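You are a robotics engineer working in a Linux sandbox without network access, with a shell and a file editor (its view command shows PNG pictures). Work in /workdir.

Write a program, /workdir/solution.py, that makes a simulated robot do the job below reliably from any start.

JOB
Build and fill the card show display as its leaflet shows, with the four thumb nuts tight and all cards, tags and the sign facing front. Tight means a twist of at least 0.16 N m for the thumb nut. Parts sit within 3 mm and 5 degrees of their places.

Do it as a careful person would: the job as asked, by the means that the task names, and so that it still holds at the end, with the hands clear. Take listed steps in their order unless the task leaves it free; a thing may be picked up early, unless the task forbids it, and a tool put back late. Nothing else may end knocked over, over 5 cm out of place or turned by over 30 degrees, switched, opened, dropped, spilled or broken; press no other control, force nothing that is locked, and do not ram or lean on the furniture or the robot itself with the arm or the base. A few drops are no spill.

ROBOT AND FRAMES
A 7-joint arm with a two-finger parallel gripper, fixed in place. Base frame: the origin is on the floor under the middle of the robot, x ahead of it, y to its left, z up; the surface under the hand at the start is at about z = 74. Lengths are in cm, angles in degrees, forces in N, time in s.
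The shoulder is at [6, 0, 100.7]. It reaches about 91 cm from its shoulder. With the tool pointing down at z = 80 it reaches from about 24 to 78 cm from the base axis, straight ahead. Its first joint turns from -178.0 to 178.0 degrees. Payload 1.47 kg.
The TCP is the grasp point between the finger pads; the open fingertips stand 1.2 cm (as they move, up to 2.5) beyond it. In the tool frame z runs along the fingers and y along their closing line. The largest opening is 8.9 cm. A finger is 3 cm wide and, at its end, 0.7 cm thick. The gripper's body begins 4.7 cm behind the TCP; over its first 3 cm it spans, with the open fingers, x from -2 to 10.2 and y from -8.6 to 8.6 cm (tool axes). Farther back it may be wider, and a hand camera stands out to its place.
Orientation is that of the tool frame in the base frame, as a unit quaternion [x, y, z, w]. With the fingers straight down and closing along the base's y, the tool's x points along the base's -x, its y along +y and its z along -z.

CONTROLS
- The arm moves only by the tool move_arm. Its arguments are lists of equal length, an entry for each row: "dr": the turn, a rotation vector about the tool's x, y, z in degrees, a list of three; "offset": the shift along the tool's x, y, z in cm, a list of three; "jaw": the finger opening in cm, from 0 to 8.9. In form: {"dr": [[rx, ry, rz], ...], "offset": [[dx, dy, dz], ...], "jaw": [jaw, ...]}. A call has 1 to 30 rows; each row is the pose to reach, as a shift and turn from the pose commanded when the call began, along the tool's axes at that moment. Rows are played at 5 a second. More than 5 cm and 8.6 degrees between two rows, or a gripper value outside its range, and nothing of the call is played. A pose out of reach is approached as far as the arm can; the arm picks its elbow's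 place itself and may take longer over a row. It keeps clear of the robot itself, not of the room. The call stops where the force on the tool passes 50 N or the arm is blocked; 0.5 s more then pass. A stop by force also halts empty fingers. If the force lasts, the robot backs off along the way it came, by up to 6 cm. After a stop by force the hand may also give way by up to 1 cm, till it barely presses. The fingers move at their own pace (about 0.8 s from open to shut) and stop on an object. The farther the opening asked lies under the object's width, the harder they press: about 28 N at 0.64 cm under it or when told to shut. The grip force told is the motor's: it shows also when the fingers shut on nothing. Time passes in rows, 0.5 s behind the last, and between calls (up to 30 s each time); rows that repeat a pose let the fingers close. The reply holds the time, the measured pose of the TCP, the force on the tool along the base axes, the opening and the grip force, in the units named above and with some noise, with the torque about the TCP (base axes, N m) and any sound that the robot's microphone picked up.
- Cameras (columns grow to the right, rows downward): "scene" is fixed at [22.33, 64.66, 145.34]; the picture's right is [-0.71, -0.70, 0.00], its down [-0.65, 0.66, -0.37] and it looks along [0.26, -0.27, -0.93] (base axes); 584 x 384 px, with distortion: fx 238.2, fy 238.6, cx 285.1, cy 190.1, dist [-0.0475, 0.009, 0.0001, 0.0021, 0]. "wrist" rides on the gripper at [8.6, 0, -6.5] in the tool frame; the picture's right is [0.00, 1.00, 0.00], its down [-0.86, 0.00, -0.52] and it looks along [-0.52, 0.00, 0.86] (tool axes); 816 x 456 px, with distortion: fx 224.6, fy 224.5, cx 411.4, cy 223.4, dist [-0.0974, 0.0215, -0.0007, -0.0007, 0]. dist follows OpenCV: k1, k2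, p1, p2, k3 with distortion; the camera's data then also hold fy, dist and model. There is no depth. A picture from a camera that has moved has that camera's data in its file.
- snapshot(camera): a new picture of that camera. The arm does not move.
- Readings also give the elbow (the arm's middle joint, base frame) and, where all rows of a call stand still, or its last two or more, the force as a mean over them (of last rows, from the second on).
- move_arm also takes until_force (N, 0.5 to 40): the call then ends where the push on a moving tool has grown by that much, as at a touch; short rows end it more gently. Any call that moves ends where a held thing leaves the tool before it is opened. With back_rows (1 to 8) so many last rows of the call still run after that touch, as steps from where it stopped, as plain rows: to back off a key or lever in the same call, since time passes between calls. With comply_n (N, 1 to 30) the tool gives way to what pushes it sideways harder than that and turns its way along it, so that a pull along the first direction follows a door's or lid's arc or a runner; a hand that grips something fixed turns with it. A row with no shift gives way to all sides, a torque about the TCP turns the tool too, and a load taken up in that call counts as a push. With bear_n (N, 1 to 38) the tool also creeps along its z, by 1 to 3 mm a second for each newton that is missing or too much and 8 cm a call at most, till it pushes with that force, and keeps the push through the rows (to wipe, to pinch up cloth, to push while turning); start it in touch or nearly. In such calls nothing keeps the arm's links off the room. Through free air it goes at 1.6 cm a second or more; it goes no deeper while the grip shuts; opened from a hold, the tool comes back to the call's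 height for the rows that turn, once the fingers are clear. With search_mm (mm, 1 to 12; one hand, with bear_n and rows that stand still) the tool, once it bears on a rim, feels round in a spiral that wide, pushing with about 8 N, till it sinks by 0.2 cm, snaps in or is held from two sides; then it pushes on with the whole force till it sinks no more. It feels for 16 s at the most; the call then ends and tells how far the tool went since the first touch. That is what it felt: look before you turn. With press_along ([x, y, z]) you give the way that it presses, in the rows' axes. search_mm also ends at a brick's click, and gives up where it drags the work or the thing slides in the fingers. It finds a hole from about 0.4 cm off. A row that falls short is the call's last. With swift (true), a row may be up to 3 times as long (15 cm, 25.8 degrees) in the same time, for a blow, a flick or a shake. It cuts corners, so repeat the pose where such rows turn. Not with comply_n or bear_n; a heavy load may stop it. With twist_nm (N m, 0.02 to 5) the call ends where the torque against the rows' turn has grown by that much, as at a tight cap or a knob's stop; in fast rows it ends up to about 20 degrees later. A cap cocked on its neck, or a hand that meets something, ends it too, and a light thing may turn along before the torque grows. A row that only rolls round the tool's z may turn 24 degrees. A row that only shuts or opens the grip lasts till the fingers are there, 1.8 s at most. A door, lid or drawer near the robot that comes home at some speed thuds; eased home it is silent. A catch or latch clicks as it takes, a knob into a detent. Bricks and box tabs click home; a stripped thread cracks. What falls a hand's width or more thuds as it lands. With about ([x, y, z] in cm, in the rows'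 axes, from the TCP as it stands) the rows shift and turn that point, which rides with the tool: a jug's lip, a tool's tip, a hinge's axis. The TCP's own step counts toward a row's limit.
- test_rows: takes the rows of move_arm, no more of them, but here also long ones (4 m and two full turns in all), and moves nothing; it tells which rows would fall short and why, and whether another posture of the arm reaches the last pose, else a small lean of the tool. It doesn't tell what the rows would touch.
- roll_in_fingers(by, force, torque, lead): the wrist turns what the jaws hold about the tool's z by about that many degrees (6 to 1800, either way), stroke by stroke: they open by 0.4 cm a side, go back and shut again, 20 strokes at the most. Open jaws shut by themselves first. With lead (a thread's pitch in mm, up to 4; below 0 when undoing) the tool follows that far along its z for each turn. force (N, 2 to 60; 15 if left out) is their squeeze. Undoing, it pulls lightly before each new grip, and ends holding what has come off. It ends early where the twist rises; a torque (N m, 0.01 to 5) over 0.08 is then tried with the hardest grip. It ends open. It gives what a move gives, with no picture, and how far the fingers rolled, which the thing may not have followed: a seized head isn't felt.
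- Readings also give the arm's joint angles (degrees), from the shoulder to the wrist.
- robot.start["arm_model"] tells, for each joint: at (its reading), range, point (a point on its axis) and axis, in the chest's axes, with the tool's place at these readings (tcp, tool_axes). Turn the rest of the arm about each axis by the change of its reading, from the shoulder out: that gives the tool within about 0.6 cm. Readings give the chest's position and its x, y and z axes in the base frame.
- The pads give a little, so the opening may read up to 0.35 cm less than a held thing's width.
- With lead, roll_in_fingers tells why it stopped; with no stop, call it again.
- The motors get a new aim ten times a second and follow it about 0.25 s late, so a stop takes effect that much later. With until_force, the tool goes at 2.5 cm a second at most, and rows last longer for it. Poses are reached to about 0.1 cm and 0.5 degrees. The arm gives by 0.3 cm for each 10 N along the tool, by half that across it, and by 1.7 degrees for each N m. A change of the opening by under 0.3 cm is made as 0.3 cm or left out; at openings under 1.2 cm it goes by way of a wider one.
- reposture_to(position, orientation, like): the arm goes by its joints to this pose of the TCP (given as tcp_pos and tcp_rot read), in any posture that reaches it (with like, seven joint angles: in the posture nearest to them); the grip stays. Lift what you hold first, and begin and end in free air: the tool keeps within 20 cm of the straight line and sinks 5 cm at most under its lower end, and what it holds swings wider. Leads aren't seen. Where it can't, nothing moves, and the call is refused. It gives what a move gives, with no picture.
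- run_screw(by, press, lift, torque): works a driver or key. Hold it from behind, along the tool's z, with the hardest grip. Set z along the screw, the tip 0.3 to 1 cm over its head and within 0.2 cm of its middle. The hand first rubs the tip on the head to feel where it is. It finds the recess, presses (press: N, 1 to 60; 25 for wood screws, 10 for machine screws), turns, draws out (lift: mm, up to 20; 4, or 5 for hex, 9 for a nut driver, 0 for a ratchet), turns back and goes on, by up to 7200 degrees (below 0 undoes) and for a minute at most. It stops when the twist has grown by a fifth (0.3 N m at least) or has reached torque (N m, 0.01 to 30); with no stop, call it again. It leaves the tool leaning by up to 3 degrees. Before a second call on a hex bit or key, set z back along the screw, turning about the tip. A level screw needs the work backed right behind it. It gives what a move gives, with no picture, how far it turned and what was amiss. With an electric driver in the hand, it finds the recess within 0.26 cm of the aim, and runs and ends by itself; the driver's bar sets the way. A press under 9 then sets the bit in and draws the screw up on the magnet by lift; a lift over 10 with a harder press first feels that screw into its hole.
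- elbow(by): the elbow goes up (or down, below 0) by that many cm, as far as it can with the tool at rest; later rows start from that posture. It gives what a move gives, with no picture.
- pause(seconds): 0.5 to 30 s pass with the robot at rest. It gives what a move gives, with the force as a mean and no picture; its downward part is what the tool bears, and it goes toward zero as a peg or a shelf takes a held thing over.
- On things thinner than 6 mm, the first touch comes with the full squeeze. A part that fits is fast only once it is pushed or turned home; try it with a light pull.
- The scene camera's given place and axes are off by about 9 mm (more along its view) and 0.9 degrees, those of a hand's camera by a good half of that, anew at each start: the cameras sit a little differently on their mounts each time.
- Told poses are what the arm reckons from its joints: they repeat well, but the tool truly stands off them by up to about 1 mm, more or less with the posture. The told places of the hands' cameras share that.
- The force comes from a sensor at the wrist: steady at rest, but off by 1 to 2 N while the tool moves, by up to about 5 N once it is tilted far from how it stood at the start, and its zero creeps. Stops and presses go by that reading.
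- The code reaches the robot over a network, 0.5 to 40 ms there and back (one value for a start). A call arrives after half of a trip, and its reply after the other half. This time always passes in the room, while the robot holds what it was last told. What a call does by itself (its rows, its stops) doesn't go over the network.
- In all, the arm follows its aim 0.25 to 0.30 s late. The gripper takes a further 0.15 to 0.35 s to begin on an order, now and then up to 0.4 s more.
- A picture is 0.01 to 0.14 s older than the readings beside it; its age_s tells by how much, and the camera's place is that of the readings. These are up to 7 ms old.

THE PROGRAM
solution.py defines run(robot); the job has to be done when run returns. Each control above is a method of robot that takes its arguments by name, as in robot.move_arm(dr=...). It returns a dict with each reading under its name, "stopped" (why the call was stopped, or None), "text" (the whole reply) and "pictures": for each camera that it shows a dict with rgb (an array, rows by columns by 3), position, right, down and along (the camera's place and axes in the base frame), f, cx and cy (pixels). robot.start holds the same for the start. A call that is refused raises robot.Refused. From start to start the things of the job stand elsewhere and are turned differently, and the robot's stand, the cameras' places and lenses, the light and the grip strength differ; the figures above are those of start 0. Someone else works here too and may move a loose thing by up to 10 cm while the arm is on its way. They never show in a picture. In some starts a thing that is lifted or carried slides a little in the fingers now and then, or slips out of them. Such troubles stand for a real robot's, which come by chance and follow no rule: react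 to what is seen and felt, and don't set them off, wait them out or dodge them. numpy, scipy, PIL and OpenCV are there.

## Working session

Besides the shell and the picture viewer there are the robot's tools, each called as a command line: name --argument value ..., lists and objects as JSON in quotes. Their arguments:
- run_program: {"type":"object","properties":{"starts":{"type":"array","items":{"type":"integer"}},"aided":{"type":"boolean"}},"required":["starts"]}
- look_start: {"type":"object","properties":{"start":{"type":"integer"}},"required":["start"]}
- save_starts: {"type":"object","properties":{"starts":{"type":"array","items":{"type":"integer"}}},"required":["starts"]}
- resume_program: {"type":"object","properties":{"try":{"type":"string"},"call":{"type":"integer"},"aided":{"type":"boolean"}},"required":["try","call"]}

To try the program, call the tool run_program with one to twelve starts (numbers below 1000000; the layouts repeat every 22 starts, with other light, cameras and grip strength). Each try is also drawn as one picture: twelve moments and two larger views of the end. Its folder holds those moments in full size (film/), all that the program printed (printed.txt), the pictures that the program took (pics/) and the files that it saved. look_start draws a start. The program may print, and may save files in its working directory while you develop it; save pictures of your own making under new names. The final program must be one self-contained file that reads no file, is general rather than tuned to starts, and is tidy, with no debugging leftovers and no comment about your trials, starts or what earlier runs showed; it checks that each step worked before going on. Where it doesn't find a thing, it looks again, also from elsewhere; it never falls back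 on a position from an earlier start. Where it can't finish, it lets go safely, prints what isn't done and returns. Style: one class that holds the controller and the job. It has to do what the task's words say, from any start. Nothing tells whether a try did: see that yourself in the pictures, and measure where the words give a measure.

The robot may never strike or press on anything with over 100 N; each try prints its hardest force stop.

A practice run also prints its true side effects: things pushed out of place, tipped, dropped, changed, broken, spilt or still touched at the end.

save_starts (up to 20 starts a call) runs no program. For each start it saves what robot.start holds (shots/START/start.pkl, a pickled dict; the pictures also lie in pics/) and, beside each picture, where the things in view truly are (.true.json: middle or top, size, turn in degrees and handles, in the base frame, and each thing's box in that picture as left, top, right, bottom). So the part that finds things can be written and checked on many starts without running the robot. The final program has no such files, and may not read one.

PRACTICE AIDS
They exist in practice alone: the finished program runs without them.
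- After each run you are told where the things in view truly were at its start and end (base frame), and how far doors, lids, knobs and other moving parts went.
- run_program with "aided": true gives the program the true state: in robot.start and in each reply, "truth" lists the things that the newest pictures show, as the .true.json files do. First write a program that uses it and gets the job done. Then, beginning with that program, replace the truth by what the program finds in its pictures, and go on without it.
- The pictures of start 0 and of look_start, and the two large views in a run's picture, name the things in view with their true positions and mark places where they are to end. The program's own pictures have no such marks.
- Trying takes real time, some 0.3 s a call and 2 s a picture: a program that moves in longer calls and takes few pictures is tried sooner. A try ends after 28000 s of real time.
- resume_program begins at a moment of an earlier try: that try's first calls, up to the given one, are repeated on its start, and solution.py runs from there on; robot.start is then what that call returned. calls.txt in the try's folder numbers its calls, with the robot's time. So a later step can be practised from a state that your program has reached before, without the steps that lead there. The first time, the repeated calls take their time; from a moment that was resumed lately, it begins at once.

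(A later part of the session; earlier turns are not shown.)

```bash
cd /workdir; wc -l src/*.py; cat src/10_head.py src/20_shapes.py
```

```text
   177 src/10_head.py
   200 src/20_shapes.py
   238 src/30_motion.py
   235 src/40_vision.py
   239 src/50_find.py
   212 src/55_lost.py
   432 src/60_hand.py
   180 src/65_detour.py
   103 src/70_job.py
     4 src/90_run.py
  2020 total
"""Builds and fills the card show display as its leaflet shows.

Lengths are in cm, angles in degrees, poses are 4 x 4 matrices. Every part is a small model of
edges and boxes. Its origin is the middle of its foot, x runs along it, z is up, and its front
faces -y. The models are fitted to pictures of the hand camera, both where the parts stand and
while they are held, so each part is aimed at its seat from what one picture shows of the two.
"""
import contextlib
import itertools
from types import SimpleNamespace

import cv2
import numpy as np
from numpy.linalg import inv, norm
from scipy import fft
from scipy.optimize import linear_sum_assignment
from scipy.spatial.transform import Rotation

X, Y, Z = np.eye(3)

OPEN = 8.9
TABLE = 74.0
SURVEY_HEIGHT = 110.0
ARM_SPAN = 64.0
ARM_FOLD = 24.0
STEEP = 35.0
TRAY_TOP = 0.9
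LEAFLET_LEAN = 28.5
PLINTH_TOP = 2.2
RIM_ASIDE = {"side": 0.8, "nut": 0.55, "card": 0.7, "tag": 0.7, "sign": 0.7}
NUT_START = 0.5
NUT_TWIST = 0.22
FLAT = ("card", "tag", "sign")
PLAY = 0.12
LEAN_LIMIT = {"card": 2.1, "tag": 2.6, "sign": 1.7}
RESTING_LEAN = 1.1
GRIP_HEIGHT = {"tag": 1.7, "sign": 1.5}
ENTRY = {"side": 1.4, "rail": 3.2, "nut": 1.0, "card": 1.6, "tag": 1.0, "sign": 1.0}
TAPS = sorted(itertools.product(0.12 * np.arange(5, -6, -1), (0.0, 0.1, -0.1, 0.2, -0.2)),
              key=lambda tap: np.hypot(tap[0] / 0.15, tap[1] / 0.1))
EDGE_TAPS = [(0.0, 0.12 * step) for step in sorted(range(-4, 5), key=abs)]
HOME = {"rail": 1.0, "nut": NUT_START + 0.25}
LYING = {"nut": (0.0, 48.0, 90.0, 180.0), "rail": (0.0,)}
GRIP_AXES = {"side": (0, 1), "rail": (1,), "nut": (0,), "card": (0, 1), "tag": (0, 1, 2), "sign": (1, 2)}
CORES = {"nut": ((-1.25, -0.5, 0.5), (1.25, 0.5, 1.5)), "side": ((1.5, -0.6, 3.6), (4.5, 0.6, 7.6))}
PRINT = {"tag": ((0.35, 0.85), (0.0, 0.0)), "sign": ((0.48, 0.88), (0.0, 0.0)),
         "card": ((0.05, 0.95), (0.66, 0.8))}
HOLDER_DEPTH = {"side": 1.2, "card": 1.6, "tag": 1.2, "sign": 1.2}

SIZES = {
    "plinth": (30.0, 20.0, 2.2), "side": (9.0, 1.2, 7.6), "rail": (28.4, 2.8, 2.2),
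    "nut": (2.5, 2.5, 1.5), "card": (8.0, 0.6, 13.6), "tag": (3.4, 0.3, 4.2),
    "sign": (11.0, 0.3, 3.0),
}
FINGER_EDGES = (
    ((1.4, 0.25, -0.03), (1.4, 0.85, -0.03), (0, 0, 1)),
    ((-1.1, 0.0, -0.15), (1.0, 0.0, -0.17), (0, -1, 0)),
    ((-1.42, 0.0, -0.4), (-1.42, 0.0, -3.4), (0, -1, 0)),
    ((1.4, 0.84, -0.2), (1.4, 0.84, -1.5), (0, 1, 0)),
    ((1.4, 0.94, -2.0), (1.4, 0.95, -3.8), (0, 1, 0)),
)
STATIONS = ("plinth", "card tray", "kit tray")
STUDS = ((-3.0, 3.6), (3.0, 7.6))
STUD_LENGTH = 3.2
STUD_SPAN = 12.8
HOLDERS = {
    "card": [(-6.2, -11.5 + 4.6 * i) for i in range(6)], "tag": [(5.8, -11.5 + 6.0 * i) for i in range(3)],
    "sign": [(5.6, 8.5)], "side": [(-2.0, -7.0), (-2.0, 7.0)],
}
COLOURS = {
    "red card": (135, 48, 43), "blue card": (37, 47, 85), "yellow card": (149, 127, 29),
    "green card": (49, 102, 55), "purple card": (85, 55, 115), "orange card": (128, 73, 35),
    "teal tag": (65, 115, 95), "pink tag": (183, 115, 125), "white tag": (178, 168, 152),
    "sign": (178, 165, 124), "side": (42, 38, 32), "rail": (138, 120, 82), "nut": (141, 112, 48),
}

# The leaflet's steps: the part, its kind, what carries it, and its x and y there.
STEPS = (
    ("left side", "side", "plinth", -STUD_SPAN, 4.2),
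    ("right side", "side", "plinth", STUD_SPAN, 4.2),
    ("lower rail", "rail", "plinth", 0.0, 1.2),
    ("lower left nut", "nut", "lower rail", -STUD_SPAN, 0.0),
    ("lower right nut", "nut", "lower rail", STUD_SPAN, 0.0),
    ("upper rail", "rail", "plinth", 0.0, 7.2),
    ("upper left nut", "nut", "upper rail", -STUD_SPAN, 0.0),
    ("upper right nut", "nut", "upper rail", STUD_SPAN, 0.0),
    ("white tag", "tag", "plinth", 0.0, -4.5),
    ("pink tag", "tag", "lower rail", 0.0, 0.0),
    ("teal tag", "tag", "upper rail", 0.0, 0.0),
    ("sign", "sign", "plinth", 0.0, -8.2),
    ("blue card", "card", "plinth", 6.5, -4.5),
    ("red card", "card", "plinth", -6.5, -4.5),
    ("green card", "card", "lower rail", 6.5, 0.0),
    ("yellow card", "card", "lower rail", -6.5, 0.0),
    ("orange card", "card", "upper rail", 6.5, 0.0),
    ("purple card", "card", "upper rail", -6.5, 0.0),
)


class DisplayBuilder:
    """The controller and the job. A step that can't go on raises RuntimeError."""

    def __init__(self, robot):
        self.robot = robot
        self.now = robot.start
        self.jaw = OPEN
        self.table = TABLE
        self.shapes = self.make_shapes()
        self.things = []
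        self.named = {}
        self.held = None
        self.lost = None
        self.grip = None
        self.width = 0.0
        self.detour = None
        self.unreached = []
        self.mount_error = np.eye(4)
        self.dice = np.random.default_rng(1)
        self.read_arm(robot.start)
        self.aim = self.tool()
        self.view = self.make_view(robot.start["pictures"]["wrist"])
        self.mount = inv(self.tool()) @ self.view.told

    # ------------------------------------------------------------------ poses

    @staticmethod
    def pose(x=0.0, y=0.0, z=0.0, yaw=0.0, pitch=0.0, roll=0.0):
        matrix = np.eye(4)
        matrix[:3, :3] = Rotation.from_euler("ZYX", [yaw, pitch, roll], degrees=True).as_matrix()
        matrix[:3, 3] = x, y, z
        return matrix

    @staticmethod
    def twists(steps):
        """Poses for rows of a shift and a rotation vector."""
        steps = np.asarray(steps, float)
        matrices = np.tile(np.eye(4), steps.shape[:-1] + (1, 1))
        matrices[..., :3, :3] = Rotation.from_rotvec(steps[..., 3:], degrees=True).as_matrix()
        matrices[..., :3, 3] = steps[..., :3]
        return matrices

    @staticmethod
    def between(start, goal):
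        """The shift and the rotation vector from one pose to another, in the first one's axes."""
        step = inv(start) @ goal
        return np.r_[step[:3, 3], Rotation.from_matrix(step[:3, :3]).as_rotvec(degrees=True)]

    @staticmethod
    def carry(pose, points):
        return points @ pose[:3, :3].T + pose[:3, 3]

    @staticmethod
    def shifted(pose, shift):
        moved = pose.copy()
        moved[:3, 3] += shift
        return moved

    @staticmethod
    def wrap(angle):
        return (angle + 180.0) % 360.0 - 180.0

    @staticmethod
    def yaw_of(pose):
        return np.degrees(np.arctan2(pose[1, 0], pose[0, 0]))

    def hand(self, point, heading, tilt=0.0):
        """A tool pose that points down, the camera facing heading; tilt lifts the camera."""
        return self.pose(*point, heading, tilt) @ self.pose(pitch=180.0)

    @staticmethod
    def lean(tool):
        return np.degrees(np.arccos(np.clip(-tool[..., 2, 2], -1.0, 1.0)))

    @staticmethod
    def heading_of(tool):
        return np.degrees(np.arctan2(-tool[0, 1], tool[1, 1]))

    # ------------------------------------------------------------------ models
    # An edge sample is a row of: point, direction, the normals of its two faces, the widths of
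    # these faces, and 1 where the first face is known to be the brighter side.

    @staticmethod
    def line(start, end, first, second, widths, bright=0.0):
        start, end = np.array(start, float), np.array(end, float)
        length = norm(end - start)
        count = int(np.clip(length / 0.3, 1, 8 + length))
        along = 0.5 + ((np.arange(count) + 0.5) / count - 0.5) * max(0.3, 1.0 - 0.2 / length)
        rest = np.r_[(end - start) / length, first, second, widths, bright]
        return np.c_[start + along[:, None] * (end - start), np.tile(rest, (count, 1))]

    def box_edges(self, low, high):
        corners, size, axes = np.array([low, high], float), np.subtract(high, low), np.eye(3)
        edges = []
        for along, a, b in itertools.product(range(3), (0, 1), (0, 1)):
            i, j = (along + 1) % 3, (along + 2) % 3
            ends = corners.copy()
            ends[:, i], ends[:, j] = corners[a, i], corners[b, j]
            edges.append(self.line(*ends, axes[i] * (2 * a - 1), axes[j] * (2 * b - 1),
                                   (size[j], size[i])))
        return np.vstack(edges)

    def slot_edges(self, x, y, z, length, width):
        middle, edges = np.array([x, y, z]), []
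        for along, across in ((length * X / 2, width * Y / 2), (width * Y / 2, length * X / 2)):
            for side in (across, -across):
                edges.append(self.line(middle + side - along, middle + side + along, Z,
                                       -side / norm(side), (9.0, 9.0), 1.0))
        return np.vstack(edges)

    @staticmethod
    def ring_edges(x, z, radius, count, up=1.0, hole=False):
        angles = np.linspace(0.0, 2 * np.pi, count, endpoint=False)
        out = np.c_[np.cos(angles), np.sin(angles), np.zeros(count)]
        return np.c_[out * radius + [x, 0.0, z], np.cross(Z, out), np.tile(up * Z, (count, 1)),
                     -out if hole else out,
                     np.tile([9.0, 9.0, 1.0] if hole else [radius, 1.0, 0.0], (count, 1))]

    def side_edges(self):
        outline = [(-4.5, 0.0), (-4.5, 3.6), (1.5, 3.6), (1.5, 7.6), (4.5, 7.6), (4.5, 0.0)]
        corners = np.array([(x, 0.0, z) for x, z in outline])
        runs = np.roll(corners, -1, axis=0) - corners
        lengths = norm(runs, axis=1)
        normals = np.cross(runs, Y) / lengths[:, None]
        edges = []
        for i, corner in enumerate(corners):
            for face in (Y, -Y):
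                edges.append(self.line(corner + 0.6 * face, corner + runs[i] + 0.6 * face,
                                       normals[i], face, (1.2, 3.0)))
            if i != 2:
                edges.append(self.line(corner - 0.6 * Y, corner + 0.6 * Y, normals[i],
                                       normals[i - 1], (lengths[i], lengths[i - 1])))
        return np.vstack(edges)

    def make_shapes(self):
        """Each kind's edges, solid boxes and round posts (x, y, z, height, radius)."""
        def block(size, x=0.0, y=0.0, z=0.0):
            return (x - size[0] / 2, y - size[1] / 2, z), (x + size[0] / 2, y + size[1] / 2, z + size[2])

        def shape(boxes, more=(), posts=(), outline=None):
            edges = [self.box_edges(*box) for box in boxes] if outline is None else [outline]
            return SimpleNamespace(edges=np.vstack(edges + list(more)), posts=np.reshape(posts, (-1, 5)),
                                   boxes=np.array(boxes, float))

        def row(y):
            return [self.slot_edges(x, y, 2.2, length, width)
                    for x, length, width in ((-6.5, 8.14, 0.74), (0.0, 3.54, 0.42), (6.5, 8.14, 0.74))]

        shapes = {kind: shape([block(SIZES[kind])]) for kind in ("card", "tag", "sign")}
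        shapes["plinth"] = shape(
            [block(SIZES["plinth"])],
            row(-4.5) + [self.slot_edges(0.0, -8.2, 2.2, 11.14, 0.42)]
            + [self.slot_edges(x, 4.2, 2.2, 1.3, 9.1) for x in (-STUD_SPAN, STUD_SPAN)])
        shapes["rail"] = shape(
            [block(SIZES["rail"])],
            row(0.0) + [self.ring_edges(x, 2.2, 0.37, 12, hole=True) for x in (-STUD_SPAN, STUD_SPAN)])
        shapes["side"] = shape(
            [block((9.0, 1.2, 3.6)), block((3.0, 1.2, 7.6), 3.0)]
            + [block((0.5, 0.5, STUD_LENGTH), x, z=z) for x, z in STUDS],
            posts=[(x, 0.0, z, STUD_LENGTH, 0.29) for x, z in STUDS], outline=self.side_edges())
        shapes["nut"] = shape(
            [block((1.8, 1.8, 1.0), z=0.5), block((1.15, 1.15, 0.5))],
            [self.ring_edges(0.0, 0.5, 1.25, 28, -1.0), self.ring_edges(0.0, 0.0, 0.8, 20, -1.0),
             self.ring_edges(0.0, 1.5, 0.3, 14, hole=True), self.ring_edges(0.0, 0.0, 0.3, 14, -1.0, True)],
            posts=[(0.0, 0.0, 0.5, 1.0, 1.25), (0.0, 0.0, 0.0, 0.5, 0.8)],
            outline=self.ring_edges(0.0, 1.5, 1.25, 28))
        board = block((24.0, 30.0, TRAY_TOP))
        shapes["kit tray"] = shape(
            [board] + [block((2.8, 10.6, 1.2), x, y, TRAY_TOP) for x, y in HOLDERS["side"]])
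        shapes["card tray"] = shape(
            [board, block((10.0, 27.0, 1.6), -6.2, 0.0, TRAY_TOP),
             block((12.4, 1.9, 1.2), *HOLDERS["sign"][0], TRAY_TOP)]
            + [block((5.0, 1.9, 1.2), x, y, TRAY_TOP) for x, y in HOLDERS["tag"]],
            [self.slot_edges(x, y, TRAY_TOP + 1.6, 8.2, 0.8) for x, y in HOLDERS["card"]])
        shapes["leaflet"] = shape([block((42.4, 0.1, 30.0))])
        return shapes

    @staticmethod
    def fingertip(opening):
        """How far the fingertips stand beyond the TCP; the fingers swing on 5.5 cm links."""
        return np.sqrt(5.5 ** 2 - (opening / 2 - 0.9) ** 2) - 3.0

    def hand_boxes(self, opening):
        """The fingers, their links, the body, the wrist and, last, the camera, in the tool's axes."""
        tip, half = self.fingertip(opening), opening / 2
        boxes = []
        for wide, thick, back, front in ((1.5, 0.85, tip - 1.9, tip), (1.5, 1.15, tip - 3.9, tip - 1.7),
                                         (1.9, 2.0, tip - 5.6, tip - 3.8), (1.9, 3.2, -5.0, tip - 5.2),
                                         (1.5, min(5.1, 8.6 - half), -7.7, -3.7)):
            boxes.append(((-wide, half, back), (wide, half + thick, front)))
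            boxes.append(((-wide, -half - thick, back), (wide, -half, front)))
        return np.array(boxes + [((-2.0, -4.0, -7.0), (4.0, 4.0, -4.7)),
                                 ((-3.9, -5.6, -15.0), (3.9, 5.6, -6.9)),
                                 ((-4.8, -4.8, -29.0), (4.8, 4.8, -15.0)),
                                 ((4.0, -2.8, -11.0), (10.6, 2.8, -4.7))])

    def fingers(self, view):
        """The outline of the open fingers, as a thing; they are darker than what lies behind."""
        origin, edges = np.array([0.0, view.opening / 2, self.fingertip(view.opening)]), []
        for (start, end, outward), side in itertools.product(FINGER_EDGES, ((1, 1, 1), (1, -1, 1))):
            edges.append(self.line((origin + start) * side, (origin + end) * side, X,
                                   np.multiply(outward, side), (9.0, 9.0), -1.0))
        shape = SimpleNamespace(edges=np.vstack(edges), posts=[], boxes=None)
        return SimpleNamespace(shape=shape, pose=view.tool)

    def new_thing(self, kind, pose, name=None):
        return SimpleNamespace(kind=kind, shape=self.shapes[kind], pose=pose, name=name,
                               carrier=None, members=(), loose=False)

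    def probe(self, thing):
        """A stand-in for a thing, to try poses with."""
        return SimpleNamespace(**{**vars(thing), "members": (thing, *thing.members)})

    def carried(self, thing):
        """All that a thing carries, directly or not."""
        parts = [t for t in self.standing() if t.carrier is thing]
        return parts + [other for part in parts for other in self.carried(part)]

    def group(self, thing, parts):
        """A thing and some parts that stand square on it, as one rigid thing."""
        whole, edges, boxes, posts = self.new_thing(thing.kind, thing.pose), [], [], []
        whole.members = [thing] + parts
        for member in whole.members:
            pose, shape = inv(thing.pose) @ member.pose, member.shape
            turned = (shape.edges[:, 3:12].reshape(-1, 3, 3) @ pose[:3, :3].T).reshape(-1, 9)
            edges.append(np.c_[self.carry(pose, shape.edges[:, :3]), turned, shape.edges[:, 12:]])
            boxes.append(np.sort(self.carry(pose, shape.boxes), axis=1))
            posts.append(np.c_[self.carry(pose, shape.posts[:, :3]), shape.posts[:, 3:]])
        whole.shape = SimpleNamespace(edges=np.vstack(edges), boxes=np.vstack(boxes), posts=np.vstack(posts))
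        return whole

    def relocate(self, thing, pose):
        """Gives a thing a new pose; what it carries goes along."""
        for part in self.carried(thing):
            part.pose = pose @ inv(thing.pose) @ part.pose
        thing.pose = pose

    def add_thing(self, thing, name=None):
        self.things.append(thing)
        if name:
            thing.name = name
            self.named[name] = thing
        return thing

    def standing(self, *but):
        """The things that are neither in the hand nor lost."""
        return [t for t in self.things if all(t is not other for other in (self.held, self.lost, *but))]

    def solids(self, placed):
        """Middles, axes and half sizes of the boxes of some (boxes, pose) pairs."""
        middles = np.vstack([self.carry(pose, boxes.mean(1)) for boxes, pose in placed])
        axes = np.vstack([np.tile(pose[:3, :3], (len(boxes), 1, 1)) for boxes, pose in placed])
        halves = np.vstack([(boxes[:, 1] - boxes[:, 0]) / 2 for boxes, _ in placed])
        return middles, axes, halves

    def gaps(self, tools, placed, world):
        """For each tool pose, the least gap between boxes that ride with it and boxes that stand."""
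        own, (middle, axes, half) = self.solids(placed), self.solids(world)
        gaps = []
        for tool in tools:
            own_axes = tool[:3, :3] @ own[1]
            apart = middle[None] - self.carry(tool, own[0])[:, None]
            cosines = np.abs(own_axes.transpose(0, 2, 1)[:, None] @ axes[None])
            first = np.abs(apart @ own_axes) - own[2][:, None] - (cosines * half[:, None]).sum(3)
            second = (np.abs(apart.transpose(1, 0, 2) @ axes).transpose(1, 0, 2) - half
                      - (cosines * own[2][:, None, :, None]).sum(2))
            gaps.append(np.maximum(first.max(2), second.max(2)).min())
        return np.array(gaps)

    def world(self, *but):
        """The boxes and poses of the table and of the things that stand."""
        slab = np.array([((-150.0, -150.0, -9.0), (150.0, 150.0, 0.0))])
        return [(t.shape.boxes, t.pose) for t in self.standing(*but)] + [(slab, self.pose(z=self.table))]

    def clearance(self, tools, opening, load=None, but=()):
        """The least gap between the hand with its load (boxes, grip) and the known things."""
        return self.gaps(tools, [(self.hand_boxes(opening), np.eye(4))] + ([load] if load else []), self.world(*but))
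```

```bash
cd /workdir; cat src/30_motion.py src/40_vision.py
```

```text
    # ------------------------------------------------------------------ the arm

    def read_arm(self, start):
        model, chest = start["arm_model"], np.eye(4)
        chest[:3, :3], chest[:3, 3] = np.transpose(start["chest axes"]), start["chest position"]
        self.rest_angles = np.array(model["at"], float)
        self.joint_points = self.carry(chest, np.array(model["point"], float))
        self.joint_axes = np.array(model["axis"], float) @ chest[:3, :3].T
        self.joint_axes /= norm(self.joint_axes, axis=1)[:, None]
        tool = self.pose(*model["tcp"])
        tool[:3, :3] = Rotation.from_matrix(np.transpose(model["tool_axes"])).as_matrix()
        self.rest_tool = chest @ tool
        self.shoulder = self.joint_points[1]
        wrist = self.carry(inv(self.rest_tool), self.joint_points[5])
        self.wrist_back, self.wrist_aside = -wrist[2], norm(wrist[:2])

    def forward(self, angles):
        """The tool's pose at these joint angles, and its change per radian of each joint."""
        turns = Rotation.from_rotvec(self.joint_axes * (angles - self.rest_angles)[:, None],
                                     degrees=True).as_matrix()
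        chain, points, axes = np.eye(4), [], []
        for turn, point, axis in zip(turns, self.joint_points, self.joint_axes):
            points.append(self.carry(chain, point))
            axes.append(chain[:3, :3] @ axis)
            link = np.eye(4)
            link[:3, :3], link[:3, 3] = turn, point - turn @ point
            chain = chain @ link
        tool, axes = chain @ self.rest_tool, np.array(axes)
        return tool, np.vstack([np.cross(axes, tool[:3, 3] - np.array(points)).T, 30.0 * axes.T])

    def posture(self, tool):
        """Joint angles for a tool pose with the elbow up, or None."""
        if self.stretch(tool) > ARM_SPAN:
            return None
        angles = np.array([self.bearing(tool), 12.0, 0.0, 105.0, 0.0, 80.0, self.wrist_roll(tool)])
        ease = np.array([1.0, 1.0, 0.05, 1.0, 1.0, 1.0, 1.0])
        for _ in range(60):
            reached, slopes = self.forward(angles)
            turn = Rotation.from_matrix(tool[:3, :3] @ reached[:3, :3].T).as_rotvec()
            miss = np.r_[tool[:3, 3] - reached[:3, 3], 30.0 * turn]
            if norm(miss) < 0.05:
                return self.wrap(angles)
            slopes = slopes * ease
            step = np.degrees(ease * (slopes.T @ np.linalg.solve(slopes @ slopes.T + np.eye(6), miss)))
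            angles = angles + step * min(1.0, 15.0 / np.abs(step).max())
            angles[3] = np.clip(angles[3], 30.0, 175.0)
        return None

    def stretch(self, tool):
        """How far the wrist is from the shoulder at a tool pose."""
        x, y, z = (self.shoulder - tool[:3, 3]) @ tool[:3, :3]
        return np.hypot(np.hypot(x, y) - self.wrist_aside, z + self.wrist_back)

    def bearing(self, pose):
        x, y = pose[:2, 3] - self.shoulder[:2]
        return np.degrees(np.arctan2(y, x))

    def distance(self, pose):
        return norm(pose[:2, 3] - self.shoulder[:2])

    def around(self, bearing, distance, height):
        angle = np.radians(bearing)
        return np.r_[self.shoulder[:2] + distance * np.array([np.cos(angle), np.sin(angle)]), height]

    def wrist_roll(self, tool):
        """About what the last joint reads at a tool pose; it is 0 with the camera facing in."""
        return self.wrap(self.bearing(tool) - self.heading_of(tool) - 180.0)

    def within_reach(self, tool, span=ARM_SPAN - 0.5):
        """The pose, drawn in toward the robot as far as the arm needs."""
        inward = -(self.around(self.bearing(tool), 1.0, 0.0) - self.around(0.0, 0.0, 0.0))
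        while self.stretch(tool) > span and self.distance(tool) > 25.0:
            tool = self.shifted(tool, 0.25 * inward)
        return tool

    # ------------------------------------------------------------------ motion

    def tool(self):
        pose = self.pose(*self.now["tcp_pos"])
        pose[:3, :3] = Rotation.from_quat(self.now["tcp_rot"]).as_matrix()
        return pose

    def opening(self):
        return self.now["gripper_width"]

    def call(self, control, **arguments):
        try:
            reply = getattr(self.robot, control)(**arguments)
        except self.robot.Refused as refusal:
            raise RuntimeError(f"{control} was refused: {refusal}") from refusal
        if "tcp_pos" in reply:
            self.now = reply
        if control not in ("move_arm", "pause", "snapshot"):
            self.aim = self.tool()
        return reply

    def rows(self, steps, **options):
        """Plays rows of a shift and a turn; tells whether something stopped them.

        The joints stick a little, so the commanded pose (aim) is reckoned from the rows and only
        drawn part of the way toward each reading.
        """
        steps = np.asarray(steps, float)
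        reply = self.call("move_arm", offset=steps[:, :3].tolist(), dr=steps[:, 3:].tolist(),
                          jaw=[float(self.jaw)] * len(steps), **options)
        self.aim = self.aim @ self.twists(steps[-1])
        lag = self.between(self.aim, self.tool())
        lost = reply["stopped"] or norm(lag[:3]) > 0.25 or norm(lag[3:]) > 1.0
        self.aim = self.aim @ self.twists(lag * (1.0 if lost else 0.35))
        if self.held is not None and (self.opening() < self.width / 2 or "left the tool" in (reply["stopped"] or "")):
            self.held.pose, self.lost, self.held = self.tool() @ self.grip, self.held, None
            raise RuntimeError("it slipped out of the fingers")
        return bool(reply["stopped"])

    def follow(self, way, **options):
        """Moves through closely spaced poses; tells whether something stopped the arm."""
        way = list(way) + [way[-1]]
        while way:
            start, steps = self.aim, []
            while way and len(steps) < 30:
                step = self.between(start, way[0])
                last = steps[-1] if steps else np.zeros(6)
                if steps and norm(step[3:]) > 150.0:
                    break
                excess = max(norm((step - last)[:3]) / 4.5, norm((step - last)[3:]) / 8.2)
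                if excess > 1.0:
                    step = last + (step - last) / np.ceil(excess)
                else:
                    way.pop(0)
                steps.append(step)
            if self.rows(steps, **options):
                return True
            if way and norm(self.between(self.tool(), start @ self.twists(steps[-1]))[:3]) > 5.0:
                return True
        return False

    def straight(self, start, goal, pace=2.0):
        step = self.between(start, goal)
        count = int(np.ceil(max(norm(step[:3]) / pace, norm(step[3:]) / 6.0, 1.0)))
        return list(start @ self.twists(np.outer(np.arange(1, count + 1) / count, step)))

    def move(self, goal, pace=2.0, **options):
        return self.follow(self.straight(self.aim, goal, pace), **options)

    def home_in(self, goal, shift=0.07, turn=0.35):
        """Moves a short way through free air, till the tool reads close to its goal."""
        for _ in range(4):
            miss = self.between(self.tool(), goal)
            if norm(miss[:3]) < shift and norm(miss[3:]) < turn:
                return
            if self.move(goal):
                raise RuntimeError("the hand met something")
        if norm(self.between(self.tool(), goal)[:3]) > 0.4:
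            self.unreached.append(goal)
            raise RuntimeError("the arm doesn't reach its goal")

    def slide(self, shift, pace, **options):
        return self.move(self.shifted(self.aim, shift), pace, **options)

    def set_jaw(self, opening):
        self.jaw = opening
        self.rows(np.zeros((2, 6)))

    def load(self):
        return None if self.held is None else (self.held.shape.boxes, self.grip)

    def arc(self, start, goal, turn):
        """Poses round the robot from start to goal while the heading changes by turn.

        A hand that leans steeply is put upright for the turn.
        """
        if max(self.lean(start), self.lean(goal)) > STEEP and abs(turn) > 30.0:
            first, last = (self.hand(p[:3, 3], self.heading_of(p)) for p in (start, goal))
            return self.straight(start, first) + self.arc(first, last, turn) + self.straight(last, goal)
        ends = np.array([[self.bearing(p), self.distance(p), p[2, 3]] for p in (start, goal)])
        heading = self.heading_of(start)
        lean = self.pose(yaw=-heading) @ self.shifted(start, -start[:3, 3])
        last_lean = self.pose(yaw=-heading - turn) @ self.shifted(goal, -goal[:3, 3])
        tip = self.between(lean, last_lean)
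        length = norm((ends[1] - ends[0]) * [np.radians(ends[:, 1].max()), 1.0, 1.0])
        count = int(np.ceil(max(length / 3.0, (abs(turn) + norm(tip)) / 7.0, 1.0)))
        return [self.pose(*self.around(*(ends[0] + part * (ends[1] - ends[0]))), heading + part * turn)
                @ lean @ self.twists(part * tip) for part in np.arange(1, count + 1) / count]

    def route(self, goal):
        """The simplest way to goal that keeps the hand and its load clear of the known things."""
        start, angles = self.aim, self.posture(goal)
        if angles is None:
            raise RuntimeError("a place is out of reach")
        rolls = [joint + self.wrap(self.wrist_roll(tool) - joint)
                 for tool, joint in ((start, self.now["joint angles"][6]), (goal, angles[6]))]
        turn = self.bearing(goal) - self.bearing(start) - (rolls[1] - rolls[0])
        opening = max(self.jaw, self.opening())
        end_gaps = self.clearance([start, goal], opening, self.load())
        options = itertools.product((0.0, 4.0, 9.0, 14.0, 20.0, 26.0), *[(0.0, 7.0, -7.0, 14.0, -14.0)] * 2)
        best = None
        for rise, *asides in sorted(options, key=lambda o: o[0] + 1.5 * (abs(o[1]) + abs(o[2]))):
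            height = max(start[2, 3], goal[2, 3]) + rise
            if height > 122.0 and rise:
                continue
            first, last = [self.shifted(tool, aside * self.pose(yaw=self.heading_of(tool))[:3, 0])
                           for tool, aside in zip((start, goal), asides)]
            stops = [start, first] + [self.shifted(p, (height - p[2, 3]) * Z) for p in (first, last)]
            stops = [start] + [self.within_reach(p, ARM_SPAN) for p in stops[1:] + [last]] + [goal]
            way = []
            for leg, (a, b) in enumerate(zip(stops, stops[1:])):
                if leg == 2:
                    way += self.arc(a, b, turn)
                elif norm(a - b) > 0.01:
                    way += self.straight(a, b, 2.5) + [b] * (leg < 2)
            way = [self.within_reach(p, ARM_SPAN) for p in way]
            points = np.array([p[:3, 3] for p in way])
            wanted = np.minimum.reduce([np.full(len(way), 2.0)] + [
                gap - 0.15 + 0.1 * norm(points - tool[:3, 3], axis=1)
                for gap, tool in zip(end_gaps, (start, goal))])
            gaps = self.clearance(way, opening, self.load())
            lack = (wanted - gaps).max()
            if lack <= 0.0:
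                return way
            if gaps.min() > min(0.5, end_gaps.min() - 0.15) and (best is None or lack < best[0]):
                best = lack, way
        if best is None:
            raise RuntimeError("no free way to the next place")
        return best[1]

    def travel(self, goal):
        if self.follow(self.route(goal)):
            raise RuntimeError("the arm was stopped on its way")
        self.home_in(goal, 0.25, 1.0)

    def unwind(self, bearing):
        """Puts the arm in its plain elbow-up posture, high above the table."""
        start = self.tool()
        self.move(self.within_reach(self.shifted(start, max(0.0, SURVEY_HEIGHT - start[2, 3]) * Z)), 3.0)
        goal = self.hand(self.around(bearing, 50.0, SURVEY_HEIGHT), bearing + 180.0, 20.0)
        self.call("reposture_to", position=goal[:3, 3].tolist(), like=self.posture(goal).tolist(),
                  orientation=Rotation.from_matrix(goal[:3, :3]).as_quat().tolist())

    # ------------------------------------------------------------------ pictures

    def look(self):
        """A picture of the hand camera, taken at rest."""
        self.call("pause", seconds=0.5)
        return self.make_view(self.call("snapshot", camera="wrist")["pictures"]["wrist"])

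    def make_view(self, picture):
        told = self.pose(*picture["position"])
        told[:3, :3] = Rotation.from_matrix(
            np.transpose([picture[axis] for axis in ("right", "down", "along")])).as_matrix()
        image = cv2.GaussianBlur(np.asarray(picture["rgb"], np.float32), (0, 0), 0.6)
        grain = np.median(norm(image[1:, ::4] - image[:-1, ::4], axis=2))
        return SimpleNamespace(
            told=told, image=image, faint=max(4.0, 2.2 * grain), edge_maps={},
            focal=np.array([picture["f"], picture.get("fy", picture["f"])]),
            middle=np.array([picture["cx"], picture["cy"]]) - 0.5, dist=picture.get("dist", np.zeros(5)),
            tool=self.tool(), opening=self.opening(), held=self.held, grip=self.grip)

    def camera(self, view):
        return view.told @ self.mount_error

    def project(self, view, points):
        """Pixels of points; those beside or behind the camera land far outside the picture."""
        local = self.carry(inv(self.camera(view)), points)
        depth = np.maximum(local[..., 2], 1e-6)
        x, y = local[..., 0] / depth, local[..., 1] / depth
        k1, k2, p1, p2, k3 = view.dist
        r2 = np.minimum(x * x + y * y, 5.0)
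        scale = 1.0 + r2 * (k1 + r2 * (k2 + r2 * k3))
        bent = np.stack([x * scale + 2 * p1 * x * y + p2 * (r2 + 2 * x * x),
                         y * scale + p1 * (r2 + 2 * y * y) + 2 * p2 * x * y], -1)
        return np.where((r2 < 5.0)[..., None], bent * view.focal + view.middle, -1e4)

    @staticmethod
    def sample(image, pixels):
        pixels = np.asarray(pixels, np.float32)
        return cv2.remap(image, pixels[..., 0], pixels[..., 1], cv2.INTER_LINEAR)

    def hidden(self, view, points, thing):
        """Which points the hand, the thing itself or other known things hide."""
        placed = [(self.hand_boxes(view.opening)[:-1], view.tool), (thing.shape.boxes, thing.pose)]
        placed += [(t.shape.boxes, view.tool @ view.grip if t is view.held else t.pose)
                   for t in self.things if all(t is not own for own in (thing, self.lost, *thing.members))]
        middle, axes, half = self.solids(placed)
        half = half - 0.03
        half[:len(placed[0][0])] += [0.15, 0.06, 0.15]
        eye = np.einsum("bki,bk->bi", axes, self.camera(view)[:3, 3] - middle)[:, None]
        rays = (points[None] - middle[:, None]) @ axes - eye
        rays[np.abs(rays) < 1e-9] = 1e-9
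        near, far = (-half[:, None] - eye) / rays, (half[:, None] - eye) / rays
        enter, leave = np.minimum(near, far).max(2), np.maximum(near, far).min(2)
        return ((enter < leave) & (enter < 1.0) & (enter > 0.0)).any(0)

    def seen_edges(self, thing, view):
        """A thing's edge samples that a view shows: points, pixels, normals and bright sides."""
        eye = self.carry(inv(thing.pose), self.camera(view)[:3, 3])
        edges = [thing.shape.edges]
        for *foot, height, radius in thing.shape.posts:
            toward = (eye - foot) * [1.0, 1.0, 0.0]
            span = max(norm(toward), 1.01 * radius)
            toward, cosine = toward / span, radius / span
            for side in (1.0, -1.0):
                rim = foot + radius * (cosine * toward
                                       + side * np.sqrt(1 - cosine ** 2) * np.cross(Z, toward))
                edges.append(self.line(rim, rim + height * Z, toward, -toward, (9.0, 9.0)))
        edges = np.vstack(edges)
        sight = eye - edges[:, :3]
        span = norm(sight, axis=1)
        facing = np.c_[(sight * edges[:, 6:9]).sum(1), (sight * edges[:, 9:12]).sum(1)] / span[:, None]
        thin = (facing * edges[:, 12:14]).min(1) * view.focal[0] / span < 2.5
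        endwise = np.abs((sight * edges[:, 3:6]).sum(1)) / span > 0.985
        edges = edges[(facing.max(1) > 0.02) & ~((facing.min(1) > 0.0) & thin) & ~endwise]
        points = self.carry(thing.pose, edges[:, :3])
        pixels = self.project(view, points)
        keep = ((pixels > 4.0) & (pixels < np.array(view.image.shape[1::-1]) - 5.0)).all(1)
        if thing.shape.boxes is not None:
            keep[keep] = ~self.hidden(view, points[keep], thing)
        edges, points, pixels = edges[keep], points[keep], pixels[keep]
        along = self.project(view, points + 0.01 * edges[:, 3:6] @ thing.pose[:3, :3].T) - pixels
        normals = along[:, ::-1] * [-1.0, 1.0] / np.maximum(norm(along, axis=1), 1e-9)[:, None]
        outward = self.project(view, points + 0.01 * edges[:, 9:12] @ thing.pose[:3, :3].T) - pixels
        return points, pixels, normals, -np.sign((outward * normals).sum(1)) * edges[:, 14]

    def nearest_edges(self, view, pixels, normals, bright, radius):
        """How far along each normal the picture has an edge, and that edge's contrast."""
        steps = np.arange(-radius - 1.0, radius + 1.01, 0.25)
        lines = pixels[:, None] + steps[None, :, None] * normals[:, None]
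        along = (normals[:, ::-1] * [-1.0, 1.0])[:, None]
        profiles = sum(self.sample(view.image, lines + k * along) for k in (-1.0, 0.0, 1.0)) / 3.0
        slopes, steps = profiles[:, 4:] - profiles[:, :-4], steps[2:-2]
        contrast = norm(slopes, axis=2) * (slopes.sum(2) * bright[:, None] >= 0.0)
        inner = contrast[:, 1:-1]
        peaks = inner * ((inner >= contrast[:, 2:]) & (inner > contrast[:, :-2]))
        best = (np.sqrt(peaks) * np.exp(-0.85 * (steps[1:-1] / radius) ** 2)).argmax(1)
        index = np.arange(len(best))
        before, peak, after = (contrast[index, best + k] for k in range(3))
        nudge = np.clip(0.5 * (before - after) / np.minimum(before - 2 * peak + after, -1e-6), -0.5, 0.5)
        return steps[best + 1] + 0.25 * nudge, peaks[index, best]

    @staticmethod
    def edge_field(image, faint, blur):
        """Edge strength (at most 1) and doubled edge direction, as two channels."""
        gx, gy = (cv2.Sobel(image, cv2.CV_32F, *order, scale=0.125) for order in ((1, 0), (0, 1)))
        xx, yy, xy = (cv2.GaussianBlur(product.sum(2), (0, 0), 0.7) for product in (gx * gx, gy * gy, gx * gy))
        field = np.dstack([xx - yy, 2 * xy]) / (xx + yy + (1.5 * faint) ** 2)[..., None]
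        return cv2.GaussianBlur(field.astype(np.float32), (0, 0), blur)

    # ------------------------------------------------------------------ fitting

    def sweep(self, thing, views, reach, count, about=None, blur=1.0):
        """Moves a thing to the best pose on a grid of shifts and turns of the frame about."""
        about = thing.pose if about is None else about
        grid = [np.linspace(-r, r, n) if r else [0.0] for r, n in zip(reach, count)]
        steps = np.stack(np.meshgrid(*grid, indexing="ij"), -1).reshape(-1, 6)
        moves = about @ self.twists(steps) @ inv(about)
        score, total = np.zeros(len(moves)), 1
        for view in views:
            points, _, normals, _ = self.seen_edges(thing, view)
            skip = 1 + len(points) // 150
            points, normals = points[::skip], normals[::skip]
            if blur not in view.edge_maps:
                view.edge_maps[blur] = self.edge_field(view.image, view.faint, blur)
            doubled = np.c_[normals[:, 0] ** 2 - normals[:, 1] ** 2, 2 * normals.prod(1)]
            total += len(points)
            for first in range(0, len(moves) * bool(len(points)), 2000):
                part = moves[first:first + 2000]
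                moved = points @ part[:, :3, :3].transpose(0, 2, 1) + part[:, None, :3, 3]
                found = self.sample(view.edge_maps[blur], self.project(view, moved))
                score[first:first + 2000] += (found * doubled).sum((1, 2))
        score = score / total - 0.01 * norm(steps / np.maximum(reach, 1e-6), axis=1)
        thing.pose = moves[score.argmax()] @ thing.pose

    def fit(self, thing, views, spread, about=None, radii=(2.5, 1.5, 1.5), calibrate=False):
        """Fits a thing's pose to its edges; spread is how far it may be off in the frame about.

        With calibrate, the camera's place on its mount is fitted along, at last to the fingers too.
        """
        about = thing.pose.copy() if about is None else about
        spread = np.r_[spread, [0.5] * 3 * calibrate, [0.3] * 3 * calibrate]
        first_pose, first_error, state = thing.pose, self.mount_error, np.zeros(len(spread))
        for radius in radii:
            slopes, misses, weights = [np.zeros((0, len(state)))], [[]], [[]]
            subjects = [(thing, view) for view in views]
            subjects += [(self.fingers(view), view) for view in views if calibrate and radius < 4.5]
            for subject, view in subjects:
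                points, pixels, normals, bright = self.seen_edges(subject, view)
                if not len(points):
                    continue
                offsets, contrast = self.nearest_edges(view, pixels, normals, bright, radius)
                pull = np.stack([((self.project(view, points + 0.01 * axis) - pixels) * normals).sum(1)
                                 for axis in (X, Y, Z)], 1) / 0.01
                columns = []
                for frame, sign in [(about, subject is thing)] + [(self.camera(view), -1.0)] * calibrate:
                    local, arm = sign * pull @ frame[:3, :3], self.carry(inv(frame), points)
                    columns += [local, np.radians(np.cross(arm, local))]
                slopes.append(np.hstack(columns))
                misses.append(offsets)
                weights.append((contrast > view.faint) * np.minimum(1.0, contrast / 25.0)
                               / (0.6 if subject is thing else 0.3) ** 2)
            slopes, misses, weights = np.vstack(slopes), np.hstack(misses), np.hstack(weights)
            step = np.zeros(len(state))
            for softness in (0.6, 0.35, 0.25):
                trust = weights / (1.0 + ((misses - slopes @ step) / (softness * radius)) ** 2)
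                step = np.linalg.solve(slopes.T @ (slopes * trust[:, None]) + np.diag(spread ** -2.0),
                                       slopes.T @ (trust * misses) - state / spread ** 2)
            state += step
            thing.pose = about @ self.twists(state[:6]) @ inv(about) @ first_pose
            if calibrate:
                self.mount_error = first_error @ self.twists(state[6:])
        return self.support(thing, views)

    def support(self, thing, views, crosswise=False):
        """The share of a thing's visible edges that the pictures bear out.

        With crosswise, only the edges count that fix the thing along its length.
        """
        if crosswise:
            edges, thing = thing.shape.edges, self.probe(thing)
            thing.shape = SimpleNamespace(**{**vars(thing.shape), "edges": edges[np.abs(edges[:, 3]) < 0.7]})
        found, total = 0.0, 0
        for view in views:
            points, pixels, normals, bright = self.seen_edges(thing, view)
            if len(points):
                offsets, contrast = self.nearest_edges(view, pixels, normals, bright, 1.5)
                _, other = self.nearest_edges(view, pixels, normals[:, ::-1] * [-1.0, 1.0], 0.0 * bright, 0.5)
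                found += ((np.abs(offsets) < 0.8) & (contrast > np.maximum(view.faint, 1.5 * other))).sum()
                total += len(points)
        return found / max(total, 5 if crosswise else 20)

    def spots(self, shape, foot, views, middle, radius, turns, cell, count):
        """The likeliest poses of a shape that stands at height foot, from its tops' edges."""
        level = shape.edges[np.abs(shape.edges[:, 5]) < 0.1]
        tops = {top: level[np.abs(level[:, 2] - top) < 0.01]
                for top in (shape.boxes[0, 1, 2], shape.boxes[:, 1, 2].max())}
        tops = {top: edges for top, edges in tops.items() if len(edges)}
        size = fft.next_fast_len(int(2 * (radius + norm(level[:, :2], axis=1).max()) / cell) + 2)
        ticks = (np.arange(2 * size) - size - 0.5) * cell / 2
        spectra = {}
        for (number, view), top in itertools.product(enumerate(views), tops):
            pixels = self.project(view, np.stack(np.broadcast_arrays(
                middle[0] + ticks[None], middle[1] + ticks[:, None], foot + top), -1))
            inside = self.sample(np.ones(view.image.shape[:2], np.float32), pixels) > 0.99
            field = self.edge_field(self.sample(view.image, pixels), view.faint, 1.2)
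            field *= cv2.erode(inside.astype(np.uint8), np.ones((9, 9), np.uint8))[..., None]
            field = cv2.resize(field, (size, size), interpolation=cv2.INTER_AREA)
            spectra[number, top] = fft.fft2(field[..., 0] + 1j * field[..., 1])
        best, best_turn = np.full((size, size), -1.0), np.zeros((size, size))
        for turn in turns:
            turned, templates = self.pose(yaw=turn)[:2, :2].T, {}
            for top, edges in tops.items():
                cells = np.rint(edges[:, :2] @ turned / cell).astype(int) % size
                template = np.zeros((size, size), np.complex64)
                np.add.at(template, (cells[:, 1], cells[:, 0]), -((edges[:, 3:5] @ turned) @ [1, 1j]) ** 2)
                templates[top] = np.conj(fft.fft2(template))
            for number in range(len(views)):
                score = fft.ifft2(sum(spectra[number, top] * templates[top] for top in tops)).real
                best_turn[score > best] = turn
                best = np.maximum(best, score)
        ticks = (np.arange(size) - size / 2) * cell
        best[np.hypot(ticks[None], ticks[:, None]) > radius] = -1.0
        poses = []
        for _ in range(count):
            row, column = np.unravel_index(best.argmax(), best.shape)
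            poses.append(self.pose(middle[0] + ticks[column], middle[1] + ticks[row], foot,
                                   best_turn[row, column]))
            best[np.hypot(ticks[None] - ticks[column], ticks[:, None] - ticks[row]) < 5 * cell] = -1.0
        return poses

    def settle(self, thing, views, slack=0.6, turn=3.0):
        """Refits an upright thing that is within slack and turn of where it is thought to be."""
        count = 2 * int(np.ceil(slack / 0.15)) + 1
        self.sweep(thing, views, (slack, slack, 0, 0, 0, turn), (count, count, 1, 1, 1, 2 * int(turn) + 1))
        return self.fit(thing, views, (0.3, 0.3, 0.04, 0.1, 0.1, 2.0))
```

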